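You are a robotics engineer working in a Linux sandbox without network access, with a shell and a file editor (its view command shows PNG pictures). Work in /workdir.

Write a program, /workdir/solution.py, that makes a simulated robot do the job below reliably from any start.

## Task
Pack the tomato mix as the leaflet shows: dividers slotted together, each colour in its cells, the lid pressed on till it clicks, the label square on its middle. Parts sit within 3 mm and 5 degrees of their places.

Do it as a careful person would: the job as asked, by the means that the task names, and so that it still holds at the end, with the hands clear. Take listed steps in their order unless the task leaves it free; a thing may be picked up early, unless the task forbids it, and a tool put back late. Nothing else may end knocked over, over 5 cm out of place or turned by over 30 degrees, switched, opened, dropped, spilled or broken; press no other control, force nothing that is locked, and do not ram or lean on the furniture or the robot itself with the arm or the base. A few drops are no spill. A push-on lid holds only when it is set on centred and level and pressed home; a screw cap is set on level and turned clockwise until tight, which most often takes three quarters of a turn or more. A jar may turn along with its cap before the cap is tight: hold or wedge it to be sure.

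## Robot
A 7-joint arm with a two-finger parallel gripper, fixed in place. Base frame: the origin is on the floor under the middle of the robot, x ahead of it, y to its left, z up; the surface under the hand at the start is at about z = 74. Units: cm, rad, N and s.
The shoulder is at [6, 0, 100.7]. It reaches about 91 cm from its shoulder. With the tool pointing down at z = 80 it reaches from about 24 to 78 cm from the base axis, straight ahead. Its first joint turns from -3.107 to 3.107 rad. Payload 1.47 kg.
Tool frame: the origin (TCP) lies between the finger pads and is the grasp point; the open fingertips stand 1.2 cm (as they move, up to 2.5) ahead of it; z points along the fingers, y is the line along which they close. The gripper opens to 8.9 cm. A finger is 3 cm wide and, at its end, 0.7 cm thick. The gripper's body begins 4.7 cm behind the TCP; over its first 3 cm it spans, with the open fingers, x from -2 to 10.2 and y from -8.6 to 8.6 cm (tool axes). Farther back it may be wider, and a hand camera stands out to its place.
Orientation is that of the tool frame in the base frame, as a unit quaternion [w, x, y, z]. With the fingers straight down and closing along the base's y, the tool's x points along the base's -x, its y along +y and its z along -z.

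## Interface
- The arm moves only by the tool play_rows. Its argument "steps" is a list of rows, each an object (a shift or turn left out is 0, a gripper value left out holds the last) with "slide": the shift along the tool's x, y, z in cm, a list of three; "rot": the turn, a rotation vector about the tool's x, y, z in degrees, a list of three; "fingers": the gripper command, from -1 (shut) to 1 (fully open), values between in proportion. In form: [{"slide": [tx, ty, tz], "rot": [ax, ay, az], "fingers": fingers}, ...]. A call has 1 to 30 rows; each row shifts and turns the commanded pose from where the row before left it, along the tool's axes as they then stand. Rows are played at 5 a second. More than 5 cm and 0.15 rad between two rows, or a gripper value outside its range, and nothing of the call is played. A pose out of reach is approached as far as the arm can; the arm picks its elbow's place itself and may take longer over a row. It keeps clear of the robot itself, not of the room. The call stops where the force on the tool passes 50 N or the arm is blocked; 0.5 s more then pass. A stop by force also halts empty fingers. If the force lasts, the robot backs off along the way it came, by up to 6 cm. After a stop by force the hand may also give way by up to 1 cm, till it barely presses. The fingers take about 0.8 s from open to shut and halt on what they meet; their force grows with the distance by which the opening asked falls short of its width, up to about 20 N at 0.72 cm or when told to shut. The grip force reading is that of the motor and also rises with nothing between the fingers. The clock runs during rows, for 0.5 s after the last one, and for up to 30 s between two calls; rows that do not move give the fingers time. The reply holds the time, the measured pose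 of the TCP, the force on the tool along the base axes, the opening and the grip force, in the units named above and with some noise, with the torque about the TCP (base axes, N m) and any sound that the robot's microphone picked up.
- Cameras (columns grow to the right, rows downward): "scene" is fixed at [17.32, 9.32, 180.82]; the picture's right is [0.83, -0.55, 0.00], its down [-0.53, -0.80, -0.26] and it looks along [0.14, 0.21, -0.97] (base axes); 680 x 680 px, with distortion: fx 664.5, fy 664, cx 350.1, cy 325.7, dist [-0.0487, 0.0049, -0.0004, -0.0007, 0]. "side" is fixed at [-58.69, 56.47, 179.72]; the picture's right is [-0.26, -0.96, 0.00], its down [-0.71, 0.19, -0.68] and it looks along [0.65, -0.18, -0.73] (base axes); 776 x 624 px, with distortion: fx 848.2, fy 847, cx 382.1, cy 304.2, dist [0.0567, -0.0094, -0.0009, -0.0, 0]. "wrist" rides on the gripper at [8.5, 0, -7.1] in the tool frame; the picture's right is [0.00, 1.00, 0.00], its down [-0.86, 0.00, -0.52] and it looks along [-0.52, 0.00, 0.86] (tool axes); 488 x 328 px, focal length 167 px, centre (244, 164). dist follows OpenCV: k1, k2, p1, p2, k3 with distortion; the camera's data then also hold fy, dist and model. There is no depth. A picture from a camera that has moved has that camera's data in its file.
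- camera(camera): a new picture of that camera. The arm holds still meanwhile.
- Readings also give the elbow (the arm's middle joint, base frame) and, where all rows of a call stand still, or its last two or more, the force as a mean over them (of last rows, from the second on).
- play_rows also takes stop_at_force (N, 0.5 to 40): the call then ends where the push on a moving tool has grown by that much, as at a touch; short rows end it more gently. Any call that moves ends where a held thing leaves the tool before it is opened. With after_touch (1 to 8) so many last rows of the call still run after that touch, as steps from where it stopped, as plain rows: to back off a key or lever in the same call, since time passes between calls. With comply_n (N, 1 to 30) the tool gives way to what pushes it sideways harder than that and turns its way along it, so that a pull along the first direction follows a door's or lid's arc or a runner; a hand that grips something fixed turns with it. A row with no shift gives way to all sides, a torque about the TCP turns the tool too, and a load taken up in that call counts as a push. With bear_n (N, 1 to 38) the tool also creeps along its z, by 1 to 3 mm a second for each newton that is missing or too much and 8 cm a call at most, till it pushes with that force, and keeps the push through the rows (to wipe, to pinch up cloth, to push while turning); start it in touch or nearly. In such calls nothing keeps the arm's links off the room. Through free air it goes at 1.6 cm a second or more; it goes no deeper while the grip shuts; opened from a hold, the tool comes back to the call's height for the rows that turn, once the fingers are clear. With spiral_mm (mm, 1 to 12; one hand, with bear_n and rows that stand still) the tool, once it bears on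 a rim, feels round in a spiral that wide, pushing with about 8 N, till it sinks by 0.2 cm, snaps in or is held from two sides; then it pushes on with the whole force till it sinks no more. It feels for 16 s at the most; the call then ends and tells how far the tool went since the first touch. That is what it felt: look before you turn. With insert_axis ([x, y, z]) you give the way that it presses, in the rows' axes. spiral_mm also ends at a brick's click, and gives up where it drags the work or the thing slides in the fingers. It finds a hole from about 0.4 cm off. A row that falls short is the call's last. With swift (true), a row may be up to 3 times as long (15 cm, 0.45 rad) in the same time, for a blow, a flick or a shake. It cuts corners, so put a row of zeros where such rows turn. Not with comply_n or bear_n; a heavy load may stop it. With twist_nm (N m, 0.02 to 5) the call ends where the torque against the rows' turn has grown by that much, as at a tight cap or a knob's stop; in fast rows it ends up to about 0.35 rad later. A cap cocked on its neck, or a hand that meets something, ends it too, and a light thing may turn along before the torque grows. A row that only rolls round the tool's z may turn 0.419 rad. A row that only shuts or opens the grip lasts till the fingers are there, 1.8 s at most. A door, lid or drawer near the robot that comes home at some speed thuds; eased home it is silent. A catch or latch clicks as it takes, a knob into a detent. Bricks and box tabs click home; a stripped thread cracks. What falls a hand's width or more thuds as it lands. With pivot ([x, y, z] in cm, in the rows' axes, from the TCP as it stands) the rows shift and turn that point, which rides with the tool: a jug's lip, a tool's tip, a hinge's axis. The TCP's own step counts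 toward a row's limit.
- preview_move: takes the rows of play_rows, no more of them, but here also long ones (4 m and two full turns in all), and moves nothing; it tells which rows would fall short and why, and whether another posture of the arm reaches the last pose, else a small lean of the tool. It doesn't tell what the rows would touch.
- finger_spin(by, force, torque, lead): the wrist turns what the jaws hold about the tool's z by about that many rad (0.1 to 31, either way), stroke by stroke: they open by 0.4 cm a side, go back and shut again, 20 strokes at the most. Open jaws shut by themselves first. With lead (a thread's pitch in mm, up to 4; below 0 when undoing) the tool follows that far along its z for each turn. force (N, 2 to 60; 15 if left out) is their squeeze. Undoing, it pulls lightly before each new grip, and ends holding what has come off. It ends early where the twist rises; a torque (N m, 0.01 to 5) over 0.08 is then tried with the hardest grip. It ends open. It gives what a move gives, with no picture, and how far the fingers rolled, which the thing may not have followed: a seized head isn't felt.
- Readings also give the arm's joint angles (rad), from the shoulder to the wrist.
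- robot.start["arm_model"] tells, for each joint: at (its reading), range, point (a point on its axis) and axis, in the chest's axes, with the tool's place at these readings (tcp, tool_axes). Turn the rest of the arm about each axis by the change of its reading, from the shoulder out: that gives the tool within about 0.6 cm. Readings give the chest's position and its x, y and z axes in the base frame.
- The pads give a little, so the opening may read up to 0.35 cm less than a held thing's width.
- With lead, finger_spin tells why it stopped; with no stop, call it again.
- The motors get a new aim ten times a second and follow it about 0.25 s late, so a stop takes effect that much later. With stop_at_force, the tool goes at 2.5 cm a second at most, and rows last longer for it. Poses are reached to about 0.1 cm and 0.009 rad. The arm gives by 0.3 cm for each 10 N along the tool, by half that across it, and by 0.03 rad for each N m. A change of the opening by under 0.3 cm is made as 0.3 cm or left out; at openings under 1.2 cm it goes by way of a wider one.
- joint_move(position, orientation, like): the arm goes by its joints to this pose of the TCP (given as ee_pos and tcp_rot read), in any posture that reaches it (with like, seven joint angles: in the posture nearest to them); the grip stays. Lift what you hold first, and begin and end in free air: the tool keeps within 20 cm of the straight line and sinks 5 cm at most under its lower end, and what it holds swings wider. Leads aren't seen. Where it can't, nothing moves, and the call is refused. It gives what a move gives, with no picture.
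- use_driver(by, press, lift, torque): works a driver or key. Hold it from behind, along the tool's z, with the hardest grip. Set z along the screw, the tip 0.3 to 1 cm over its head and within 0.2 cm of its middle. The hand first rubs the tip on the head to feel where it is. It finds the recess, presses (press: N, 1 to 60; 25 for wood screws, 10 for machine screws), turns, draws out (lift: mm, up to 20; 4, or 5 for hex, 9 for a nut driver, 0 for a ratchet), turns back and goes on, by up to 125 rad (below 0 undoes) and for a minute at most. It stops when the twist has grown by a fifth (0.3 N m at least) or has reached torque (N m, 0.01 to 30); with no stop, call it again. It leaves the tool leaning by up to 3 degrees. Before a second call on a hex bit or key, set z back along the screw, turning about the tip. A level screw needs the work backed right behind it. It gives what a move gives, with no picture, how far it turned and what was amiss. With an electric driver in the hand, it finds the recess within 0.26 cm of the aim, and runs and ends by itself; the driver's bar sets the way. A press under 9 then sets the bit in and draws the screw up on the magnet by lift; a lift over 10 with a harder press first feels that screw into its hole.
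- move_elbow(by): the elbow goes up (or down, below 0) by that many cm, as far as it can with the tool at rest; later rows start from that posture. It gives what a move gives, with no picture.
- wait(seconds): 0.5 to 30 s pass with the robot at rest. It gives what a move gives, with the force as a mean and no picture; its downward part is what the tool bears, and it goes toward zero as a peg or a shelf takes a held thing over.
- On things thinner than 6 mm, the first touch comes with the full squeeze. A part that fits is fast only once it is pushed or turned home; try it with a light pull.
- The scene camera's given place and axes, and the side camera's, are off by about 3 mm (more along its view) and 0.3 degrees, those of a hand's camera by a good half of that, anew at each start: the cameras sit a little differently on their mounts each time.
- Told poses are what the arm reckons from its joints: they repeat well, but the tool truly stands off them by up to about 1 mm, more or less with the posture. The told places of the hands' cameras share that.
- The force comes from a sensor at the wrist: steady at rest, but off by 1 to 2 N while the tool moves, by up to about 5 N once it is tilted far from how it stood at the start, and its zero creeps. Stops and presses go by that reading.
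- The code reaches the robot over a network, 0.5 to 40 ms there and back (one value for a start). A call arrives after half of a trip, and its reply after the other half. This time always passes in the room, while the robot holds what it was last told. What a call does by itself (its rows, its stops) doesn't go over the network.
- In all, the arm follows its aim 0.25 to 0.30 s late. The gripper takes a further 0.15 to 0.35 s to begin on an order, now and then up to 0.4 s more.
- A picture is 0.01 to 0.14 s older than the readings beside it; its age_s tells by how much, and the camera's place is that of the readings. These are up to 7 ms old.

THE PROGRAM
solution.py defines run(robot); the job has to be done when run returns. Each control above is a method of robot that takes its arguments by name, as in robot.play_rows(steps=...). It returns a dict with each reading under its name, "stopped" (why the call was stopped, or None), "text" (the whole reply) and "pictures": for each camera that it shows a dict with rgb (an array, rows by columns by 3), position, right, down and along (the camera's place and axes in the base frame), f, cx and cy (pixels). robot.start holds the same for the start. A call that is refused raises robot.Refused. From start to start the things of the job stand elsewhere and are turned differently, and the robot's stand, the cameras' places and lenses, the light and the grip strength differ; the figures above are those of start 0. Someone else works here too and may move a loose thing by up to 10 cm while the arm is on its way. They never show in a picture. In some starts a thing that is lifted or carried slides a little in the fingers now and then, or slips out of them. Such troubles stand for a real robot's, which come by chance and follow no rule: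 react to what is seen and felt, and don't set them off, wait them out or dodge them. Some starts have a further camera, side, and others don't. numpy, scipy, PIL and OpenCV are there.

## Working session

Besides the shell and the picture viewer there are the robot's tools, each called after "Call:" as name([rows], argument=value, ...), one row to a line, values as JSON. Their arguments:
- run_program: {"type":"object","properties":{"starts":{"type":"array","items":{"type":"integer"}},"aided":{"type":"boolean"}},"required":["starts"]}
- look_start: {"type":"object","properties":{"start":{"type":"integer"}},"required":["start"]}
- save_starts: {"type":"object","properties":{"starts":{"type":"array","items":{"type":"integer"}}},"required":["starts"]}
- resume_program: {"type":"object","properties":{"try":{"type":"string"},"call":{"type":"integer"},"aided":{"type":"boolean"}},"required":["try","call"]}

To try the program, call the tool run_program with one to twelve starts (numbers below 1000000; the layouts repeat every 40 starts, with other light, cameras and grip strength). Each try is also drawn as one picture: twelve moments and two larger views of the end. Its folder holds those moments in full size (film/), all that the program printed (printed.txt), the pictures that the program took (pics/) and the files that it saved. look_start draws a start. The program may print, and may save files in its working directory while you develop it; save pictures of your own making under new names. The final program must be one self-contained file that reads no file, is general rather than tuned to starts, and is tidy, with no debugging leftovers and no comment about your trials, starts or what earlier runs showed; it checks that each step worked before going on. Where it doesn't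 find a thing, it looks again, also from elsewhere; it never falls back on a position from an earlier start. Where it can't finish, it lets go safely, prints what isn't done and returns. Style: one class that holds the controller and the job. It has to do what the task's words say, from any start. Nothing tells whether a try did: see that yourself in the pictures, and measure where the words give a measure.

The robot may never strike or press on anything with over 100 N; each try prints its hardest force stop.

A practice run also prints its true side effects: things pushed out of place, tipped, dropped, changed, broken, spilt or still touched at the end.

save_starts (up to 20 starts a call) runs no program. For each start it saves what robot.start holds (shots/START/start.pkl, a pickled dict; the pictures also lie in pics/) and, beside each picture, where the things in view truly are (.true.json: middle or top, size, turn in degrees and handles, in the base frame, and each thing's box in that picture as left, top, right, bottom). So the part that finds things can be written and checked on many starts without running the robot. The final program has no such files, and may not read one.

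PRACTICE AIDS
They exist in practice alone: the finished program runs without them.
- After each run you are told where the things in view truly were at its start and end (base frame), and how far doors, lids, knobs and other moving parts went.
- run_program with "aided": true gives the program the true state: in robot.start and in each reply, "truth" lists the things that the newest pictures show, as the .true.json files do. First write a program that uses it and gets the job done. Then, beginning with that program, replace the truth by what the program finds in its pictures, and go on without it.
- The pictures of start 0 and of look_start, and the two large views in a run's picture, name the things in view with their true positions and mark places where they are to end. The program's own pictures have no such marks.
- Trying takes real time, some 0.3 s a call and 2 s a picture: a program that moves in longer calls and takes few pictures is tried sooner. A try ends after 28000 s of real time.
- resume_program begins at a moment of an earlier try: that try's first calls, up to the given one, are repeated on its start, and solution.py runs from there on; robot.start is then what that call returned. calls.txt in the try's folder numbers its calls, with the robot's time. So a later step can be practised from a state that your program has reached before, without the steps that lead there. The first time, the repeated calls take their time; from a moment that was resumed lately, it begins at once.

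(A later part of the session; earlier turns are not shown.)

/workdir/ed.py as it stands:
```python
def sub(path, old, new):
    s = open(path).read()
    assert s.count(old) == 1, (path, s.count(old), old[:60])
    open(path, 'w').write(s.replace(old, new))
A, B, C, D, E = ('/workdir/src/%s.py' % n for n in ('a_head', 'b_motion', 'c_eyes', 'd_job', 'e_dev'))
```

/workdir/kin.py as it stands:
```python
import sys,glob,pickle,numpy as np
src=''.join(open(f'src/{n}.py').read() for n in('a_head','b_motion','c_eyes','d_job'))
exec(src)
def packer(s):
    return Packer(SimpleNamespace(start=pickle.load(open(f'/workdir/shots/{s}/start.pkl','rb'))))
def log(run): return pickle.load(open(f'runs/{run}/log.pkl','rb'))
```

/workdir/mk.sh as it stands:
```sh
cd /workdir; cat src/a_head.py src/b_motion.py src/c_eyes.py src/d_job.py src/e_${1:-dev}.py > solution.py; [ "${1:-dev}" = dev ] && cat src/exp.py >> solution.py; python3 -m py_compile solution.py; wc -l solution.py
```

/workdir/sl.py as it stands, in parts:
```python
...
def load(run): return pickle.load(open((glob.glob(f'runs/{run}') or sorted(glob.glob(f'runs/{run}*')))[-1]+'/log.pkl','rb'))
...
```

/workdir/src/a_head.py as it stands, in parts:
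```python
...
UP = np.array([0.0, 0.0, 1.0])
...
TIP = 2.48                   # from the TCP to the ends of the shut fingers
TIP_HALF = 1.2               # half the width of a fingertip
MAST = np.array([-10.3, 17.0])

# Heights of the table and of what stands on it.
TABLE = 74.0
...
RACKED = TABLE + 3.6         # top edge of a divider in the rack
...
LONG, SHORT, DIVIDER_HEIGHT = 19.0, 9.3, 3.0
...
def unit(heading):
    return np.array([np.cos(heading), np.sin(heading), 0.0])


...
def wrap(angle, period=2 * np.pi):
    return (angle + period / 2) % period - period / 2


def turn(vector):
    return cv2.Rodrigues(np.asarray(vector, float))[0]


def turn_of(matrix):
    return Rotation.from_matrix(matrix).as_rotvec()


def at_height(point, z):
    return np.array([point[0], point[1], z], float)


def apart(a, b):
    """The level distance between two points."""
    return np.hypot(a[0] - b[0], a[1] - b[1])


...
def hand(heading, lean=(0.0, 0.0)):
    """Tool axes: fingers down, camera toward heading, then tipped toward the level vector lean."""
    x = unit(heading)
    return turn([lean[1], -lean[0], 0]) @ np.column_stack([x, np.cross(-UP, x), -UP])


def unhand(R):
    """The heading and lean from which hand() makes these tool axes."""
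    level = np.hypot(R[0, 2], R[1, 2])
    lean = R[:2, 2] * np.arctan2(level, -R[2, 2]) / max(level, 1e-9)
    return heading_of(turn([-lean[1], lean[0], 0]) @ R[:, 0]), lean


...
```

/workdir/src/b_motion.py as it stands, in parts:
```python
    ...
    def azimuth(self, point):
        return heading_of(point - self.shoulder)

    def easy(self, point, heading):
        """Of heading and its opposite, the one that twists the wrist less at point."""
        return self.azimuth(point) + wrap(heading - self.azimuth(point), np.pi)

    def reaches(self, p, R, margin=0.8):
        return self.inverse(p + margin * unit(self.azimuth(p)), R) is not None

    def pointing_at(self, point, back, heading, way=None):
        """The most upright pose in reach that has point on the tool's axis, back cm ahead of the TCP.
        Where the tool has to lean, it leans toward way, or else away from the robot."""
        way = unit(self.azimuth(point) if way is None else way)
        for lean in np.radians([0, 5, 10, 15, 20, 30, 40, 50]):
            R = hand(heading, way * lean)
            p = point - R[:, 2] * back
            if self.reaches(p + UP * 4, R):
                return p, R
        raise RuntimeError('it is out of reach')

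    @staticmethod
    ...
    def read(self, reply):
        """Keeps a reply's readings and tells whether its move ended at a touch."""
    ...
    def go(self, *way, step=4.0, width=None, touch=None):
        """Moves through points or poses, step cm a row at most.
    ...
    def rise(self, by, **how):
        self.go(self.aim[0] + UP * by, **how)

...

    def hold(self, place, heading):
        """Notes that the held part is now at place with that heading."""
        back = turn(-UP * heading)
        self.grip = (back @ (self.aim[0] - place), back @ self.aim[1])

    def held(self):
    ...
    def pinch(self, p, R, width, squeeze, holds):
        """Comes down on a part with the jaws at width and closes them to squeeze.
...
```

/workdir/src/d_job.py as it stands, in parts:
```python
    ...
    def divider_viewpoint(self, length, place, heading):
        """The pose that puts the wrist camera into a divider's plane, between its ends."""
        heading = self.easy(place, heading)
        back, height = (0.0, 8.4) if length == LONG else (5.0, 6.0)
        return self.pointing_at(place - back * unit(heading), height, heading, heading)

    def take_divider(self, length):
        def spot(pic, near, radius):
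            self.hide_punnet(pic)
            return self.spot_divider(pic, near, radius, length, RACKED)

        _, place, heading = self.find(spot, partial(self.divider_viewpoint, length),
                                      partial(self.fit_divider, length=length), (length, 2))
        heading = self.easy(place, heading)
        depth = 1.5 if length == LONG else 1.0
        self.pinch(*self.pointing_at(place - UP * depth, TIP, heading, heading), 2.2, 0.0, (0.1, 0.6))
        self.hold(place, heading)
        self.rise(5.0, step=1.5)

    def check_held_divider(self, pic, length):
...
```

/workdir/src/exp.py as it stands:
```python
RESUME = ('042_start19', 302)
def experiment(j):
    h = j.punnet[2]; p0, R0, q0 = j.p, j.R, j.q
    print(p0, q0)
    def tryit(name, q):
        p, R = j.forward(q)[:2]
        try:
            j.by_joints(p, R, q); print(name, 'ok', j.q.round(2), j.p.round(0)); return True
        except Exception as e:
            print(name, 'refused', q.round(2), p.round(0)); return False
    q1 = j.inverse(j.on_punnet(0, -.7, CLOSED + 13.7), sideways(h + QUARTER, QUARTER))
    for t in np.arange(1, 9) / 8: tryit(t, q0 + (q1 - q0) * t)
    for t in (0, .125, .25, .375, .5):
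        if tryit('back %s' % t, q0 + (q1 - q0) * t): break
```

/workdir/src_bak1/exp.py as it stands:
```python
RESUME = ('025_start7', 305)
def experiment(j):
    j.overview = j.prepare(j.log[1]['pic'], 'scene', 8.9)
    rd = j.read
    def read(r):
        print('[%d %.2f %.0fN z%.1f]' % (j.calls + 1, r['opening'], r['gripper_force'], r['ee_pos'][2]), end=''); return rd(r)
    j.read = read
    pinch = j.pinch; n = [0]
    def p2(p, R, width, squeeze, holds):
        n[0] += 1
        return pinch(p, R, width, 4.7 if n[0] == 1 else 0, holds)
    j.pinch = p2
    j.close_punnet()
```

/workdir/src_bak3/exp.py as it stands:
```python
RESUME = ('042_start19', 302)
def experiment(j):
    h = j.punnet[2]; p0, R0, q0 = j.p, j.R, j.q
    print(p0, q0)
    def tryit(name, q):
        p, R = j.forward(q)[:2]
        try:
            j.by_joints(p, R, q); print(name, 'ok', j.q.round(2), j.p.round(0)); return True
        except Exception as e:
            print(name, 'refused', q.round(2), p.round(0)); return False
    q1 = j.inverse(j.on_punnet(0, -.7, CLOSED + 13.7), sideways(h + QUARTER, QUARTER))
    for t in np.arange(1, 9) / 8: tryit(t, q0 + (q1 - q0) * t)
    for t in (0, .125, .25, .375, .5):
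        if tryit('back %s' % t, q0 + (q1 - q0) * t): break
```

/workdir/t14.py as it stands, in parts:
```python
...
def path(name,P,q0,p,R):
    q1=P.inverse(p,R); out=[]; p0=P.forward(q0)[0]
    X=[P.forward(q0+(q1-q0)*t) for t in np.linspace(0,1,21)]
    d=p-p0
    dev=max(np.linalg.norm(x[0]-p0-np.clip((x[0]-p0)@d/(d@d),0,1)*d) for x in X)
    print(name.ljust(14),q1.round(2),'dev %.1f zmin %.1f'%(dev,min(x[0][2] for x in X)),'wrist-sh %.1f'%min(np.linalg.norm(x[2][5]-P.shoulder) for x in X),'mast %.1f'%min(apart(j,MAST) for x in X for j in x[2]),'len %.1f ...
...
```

View /workdir/v/a.png

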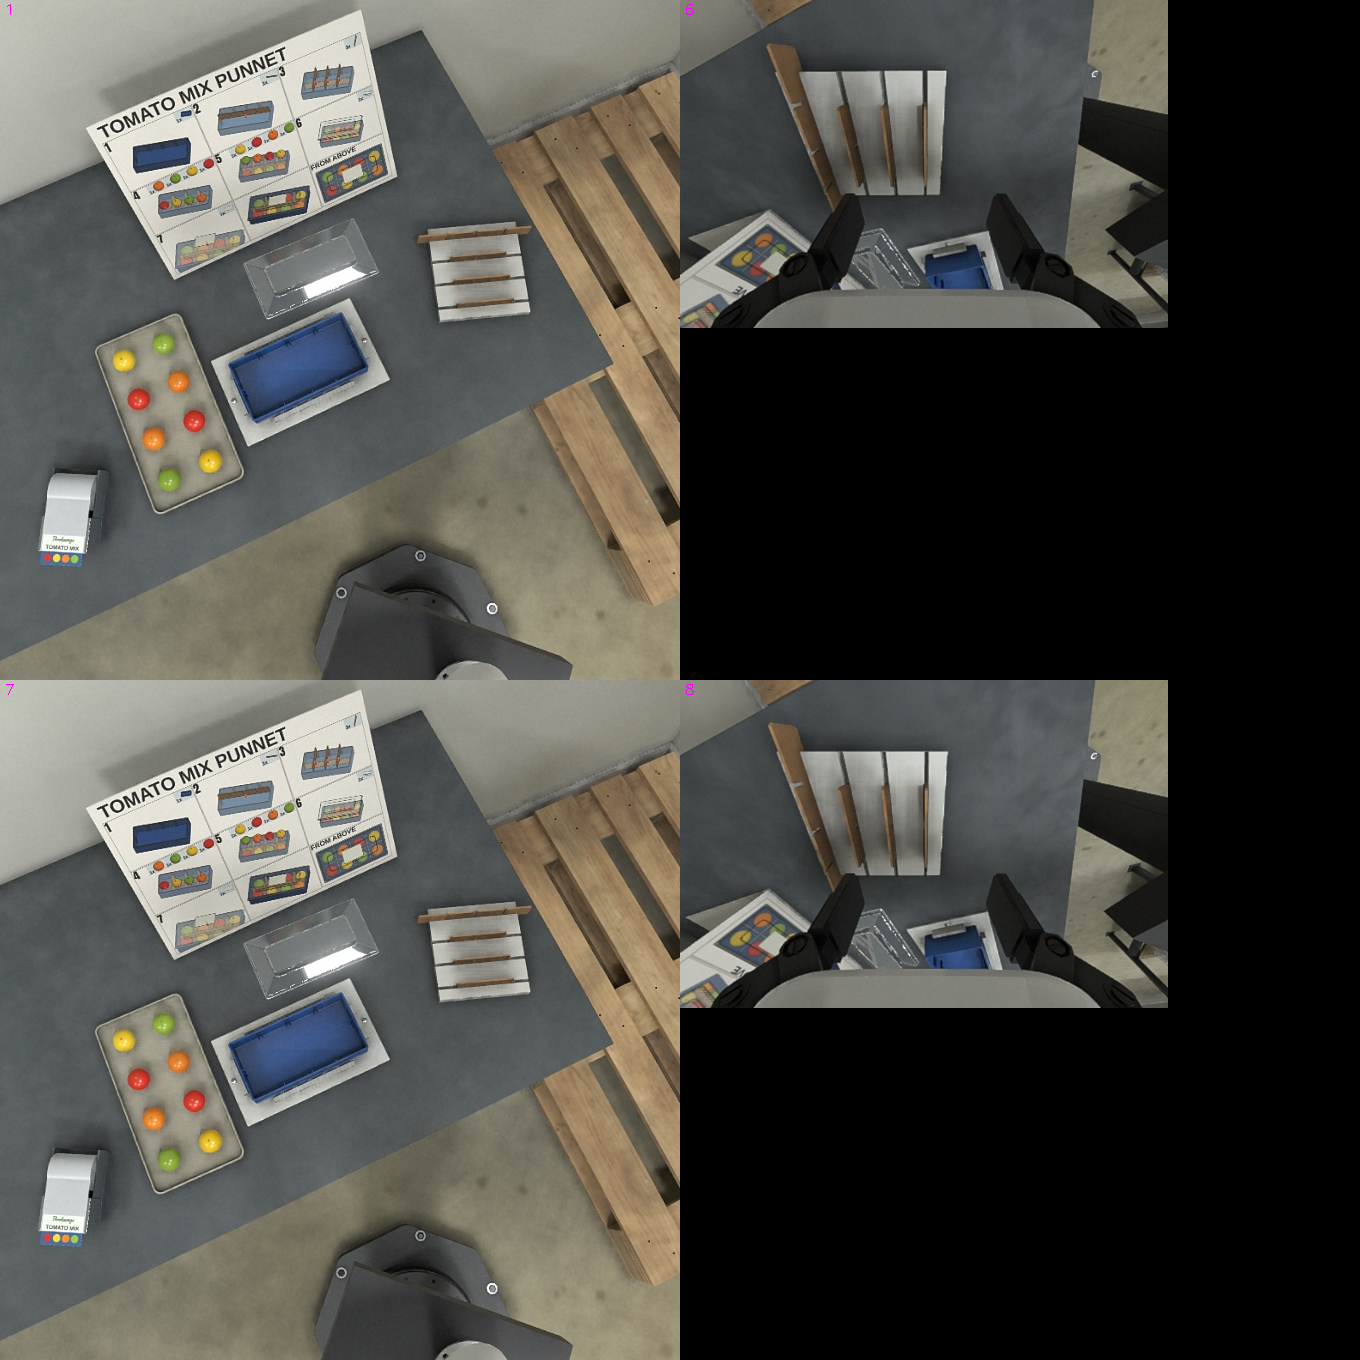

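```bash
cd /workdir && cat > /tmp/e1.py <<'EOF'
import sys; sys.path.insert(0,'/workdir')
from ed import *
sub(B,'''    def pointing_at(self, point, back, heading, way=None):
        """The most upright pose in reach that has point on the tool's axis, back cm ahead of the TCP.
        Where the tool has to lean, it leans toward way, or else away from the robot."""
        way = unit(self.azimuth(point) if way is None else way)
        for lean in np.radians([0, 5, 10, 15, 20, 30, 40, 50]):
            R = hand(heading, way * lean)
            p = point - R[:, 2] * back
            if self.reaches(p + UP * 4, R):
                return p, R
        raise RuntimeError('it is out of reach')
''','''    def pointing_at(self, point, back, heading):
        """The most upright pose in reach that has point on the tool's axis, back cm ahead of the TCP."""
        for lean in LEANS:
            R = hand(heading, unit(self.azimuth(point)) * lean)
            p = point - R[:, 2] * back
            if self.reaches(p + UP * 4, R):
                return p, R
        raise RuntimeError('it is out of reach')

    def in_plane(self, point, back, heading, pivot):
        """As pointing_at, but the tool leans within the upright plane of that heading. Where that is not
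        enough, the plane tips about its line at height pivot. Gives the pose, and the pose before tipping."""
        axis, middle = -unit(heading) * np.sign(wrap(heading - self.azimuth(point))), at_height(point, pivot)
        for tip, lean in sorted(product(LEANS[:4], LEANS), key=lambda pair: 5 * pair[0] + pair[1]):
            R, tipping = hand(heading, unit(heading) * lean), turn(axis * tip)
            p = point - R[:, 2] * back
            pose = middle + tipping @ (p - middle), tipping @ R
            if self.reaches(pose[0] + UP * 4, pose[1]):
                return pose, (p, R)
        raise RuntimeError('it is out of reach')
''')
sub(A,'''MAST = np.array([-10.3, 17.0])
''','''MAST = np.array([-10.3, 17.0])
LEANS = np.radians([0, 5, 10, 15, 20, 30, 40, 50])
''')
sub(B,'''    def hold(self, place, heading):
        """Notes that the held part is now at place with that heading."""
        back = turn(-UP * heading)
        self.grip = (back @ (self.aim[0] - place), back @ self.aim[1])
''','''    def hold(self, place, heading, pose=None):
        """Notes that the held part is at place with that heading, with the tool at pose or where it is now."""
        (p, R), back = pose or self.aim, turn(-UP * heading)
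        self.grip = (back @ (p - place), back @ R)
''')
sub(D,'''        return self.pointing_at(place - back * unit(heading), height, heading, heading)
''','''        return self.in_plane(place - back * unit(heading), height, heading, place[2] + height - self.mount[2])[0]
''')
sub(D,'''        self.pinch(*self.pointing_at(place - UP * depth, TIP, heading, heading), 2.2, 0.0, (0.1, 0.6))
        self.hold(place, heading)
        self.rise(5.0, step=1.5)
''','''        (p, R), upright = self.in_plane(place - UP * depth, TIP, heading, RACKED - DIVIDER_HEIGHT + 0.4)
        self.pinch(p, R, 2.2, 0.0, (0.1, 0.6))
        self.hold(place, heading, upright)
        self.go(self.aim[0] + R @ upright[1].T @ UP * 5, step=1.5)
''')
EOF
python3 /tmp/e1.py; cat > /tmp/t.py <<'EOF'
import sys,json,glob; sys.path.insert(0,'/workdir')
exec(open('/workdir/kin.py').read())
for s in range(40):
    P=packer(s); T=json.load(open(glob.glob(f'/workdir/shots/{s}/pics/*scene*.true.json')[0]))
    T=T if isinstance(T,list) else T.get('things',T)
    out=[]
    for t in T:
        if 'divider' in t['name'] and 'rack' not in t['name']:
            L=LONG if 'long' in t['name'] else SHORT
            pl=at_height(t['centre'],RACKED); h=P.easy(pl,np.radians(t['yaw']))
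            try:
                (p,R),(p0,R0)=P.in_plane(pl-UP*1.5,TIP,h,75); v=P.divider_viewpoint(L,pl,h)
                tip=np.degrees(np.linalg.norm(turn_of(R@R0.T))); lean=np.degrees(np.linalg.norm(unhand(R0)[1]))
                if tip or lean: out.append((t['name'][:2],round(apart(pl,P.shoulder),1),round(tip),round(lean),round(np.degrees(np.linalg.norm(unhand(v[1])[1])))))
            except RuntimeError: out.append((t['name'],'X'))
    if out: print(s,out)
EOF
python3 /tmp/t.py
```

```text
26 [('lo', np.float64(72.9), 5, 0, 10)]
```

```bash
cd /workdir && echo 'RESUME = ("", 0)' > src/exp.py && sh mk.sh
```

```text
1297 solution.py
```

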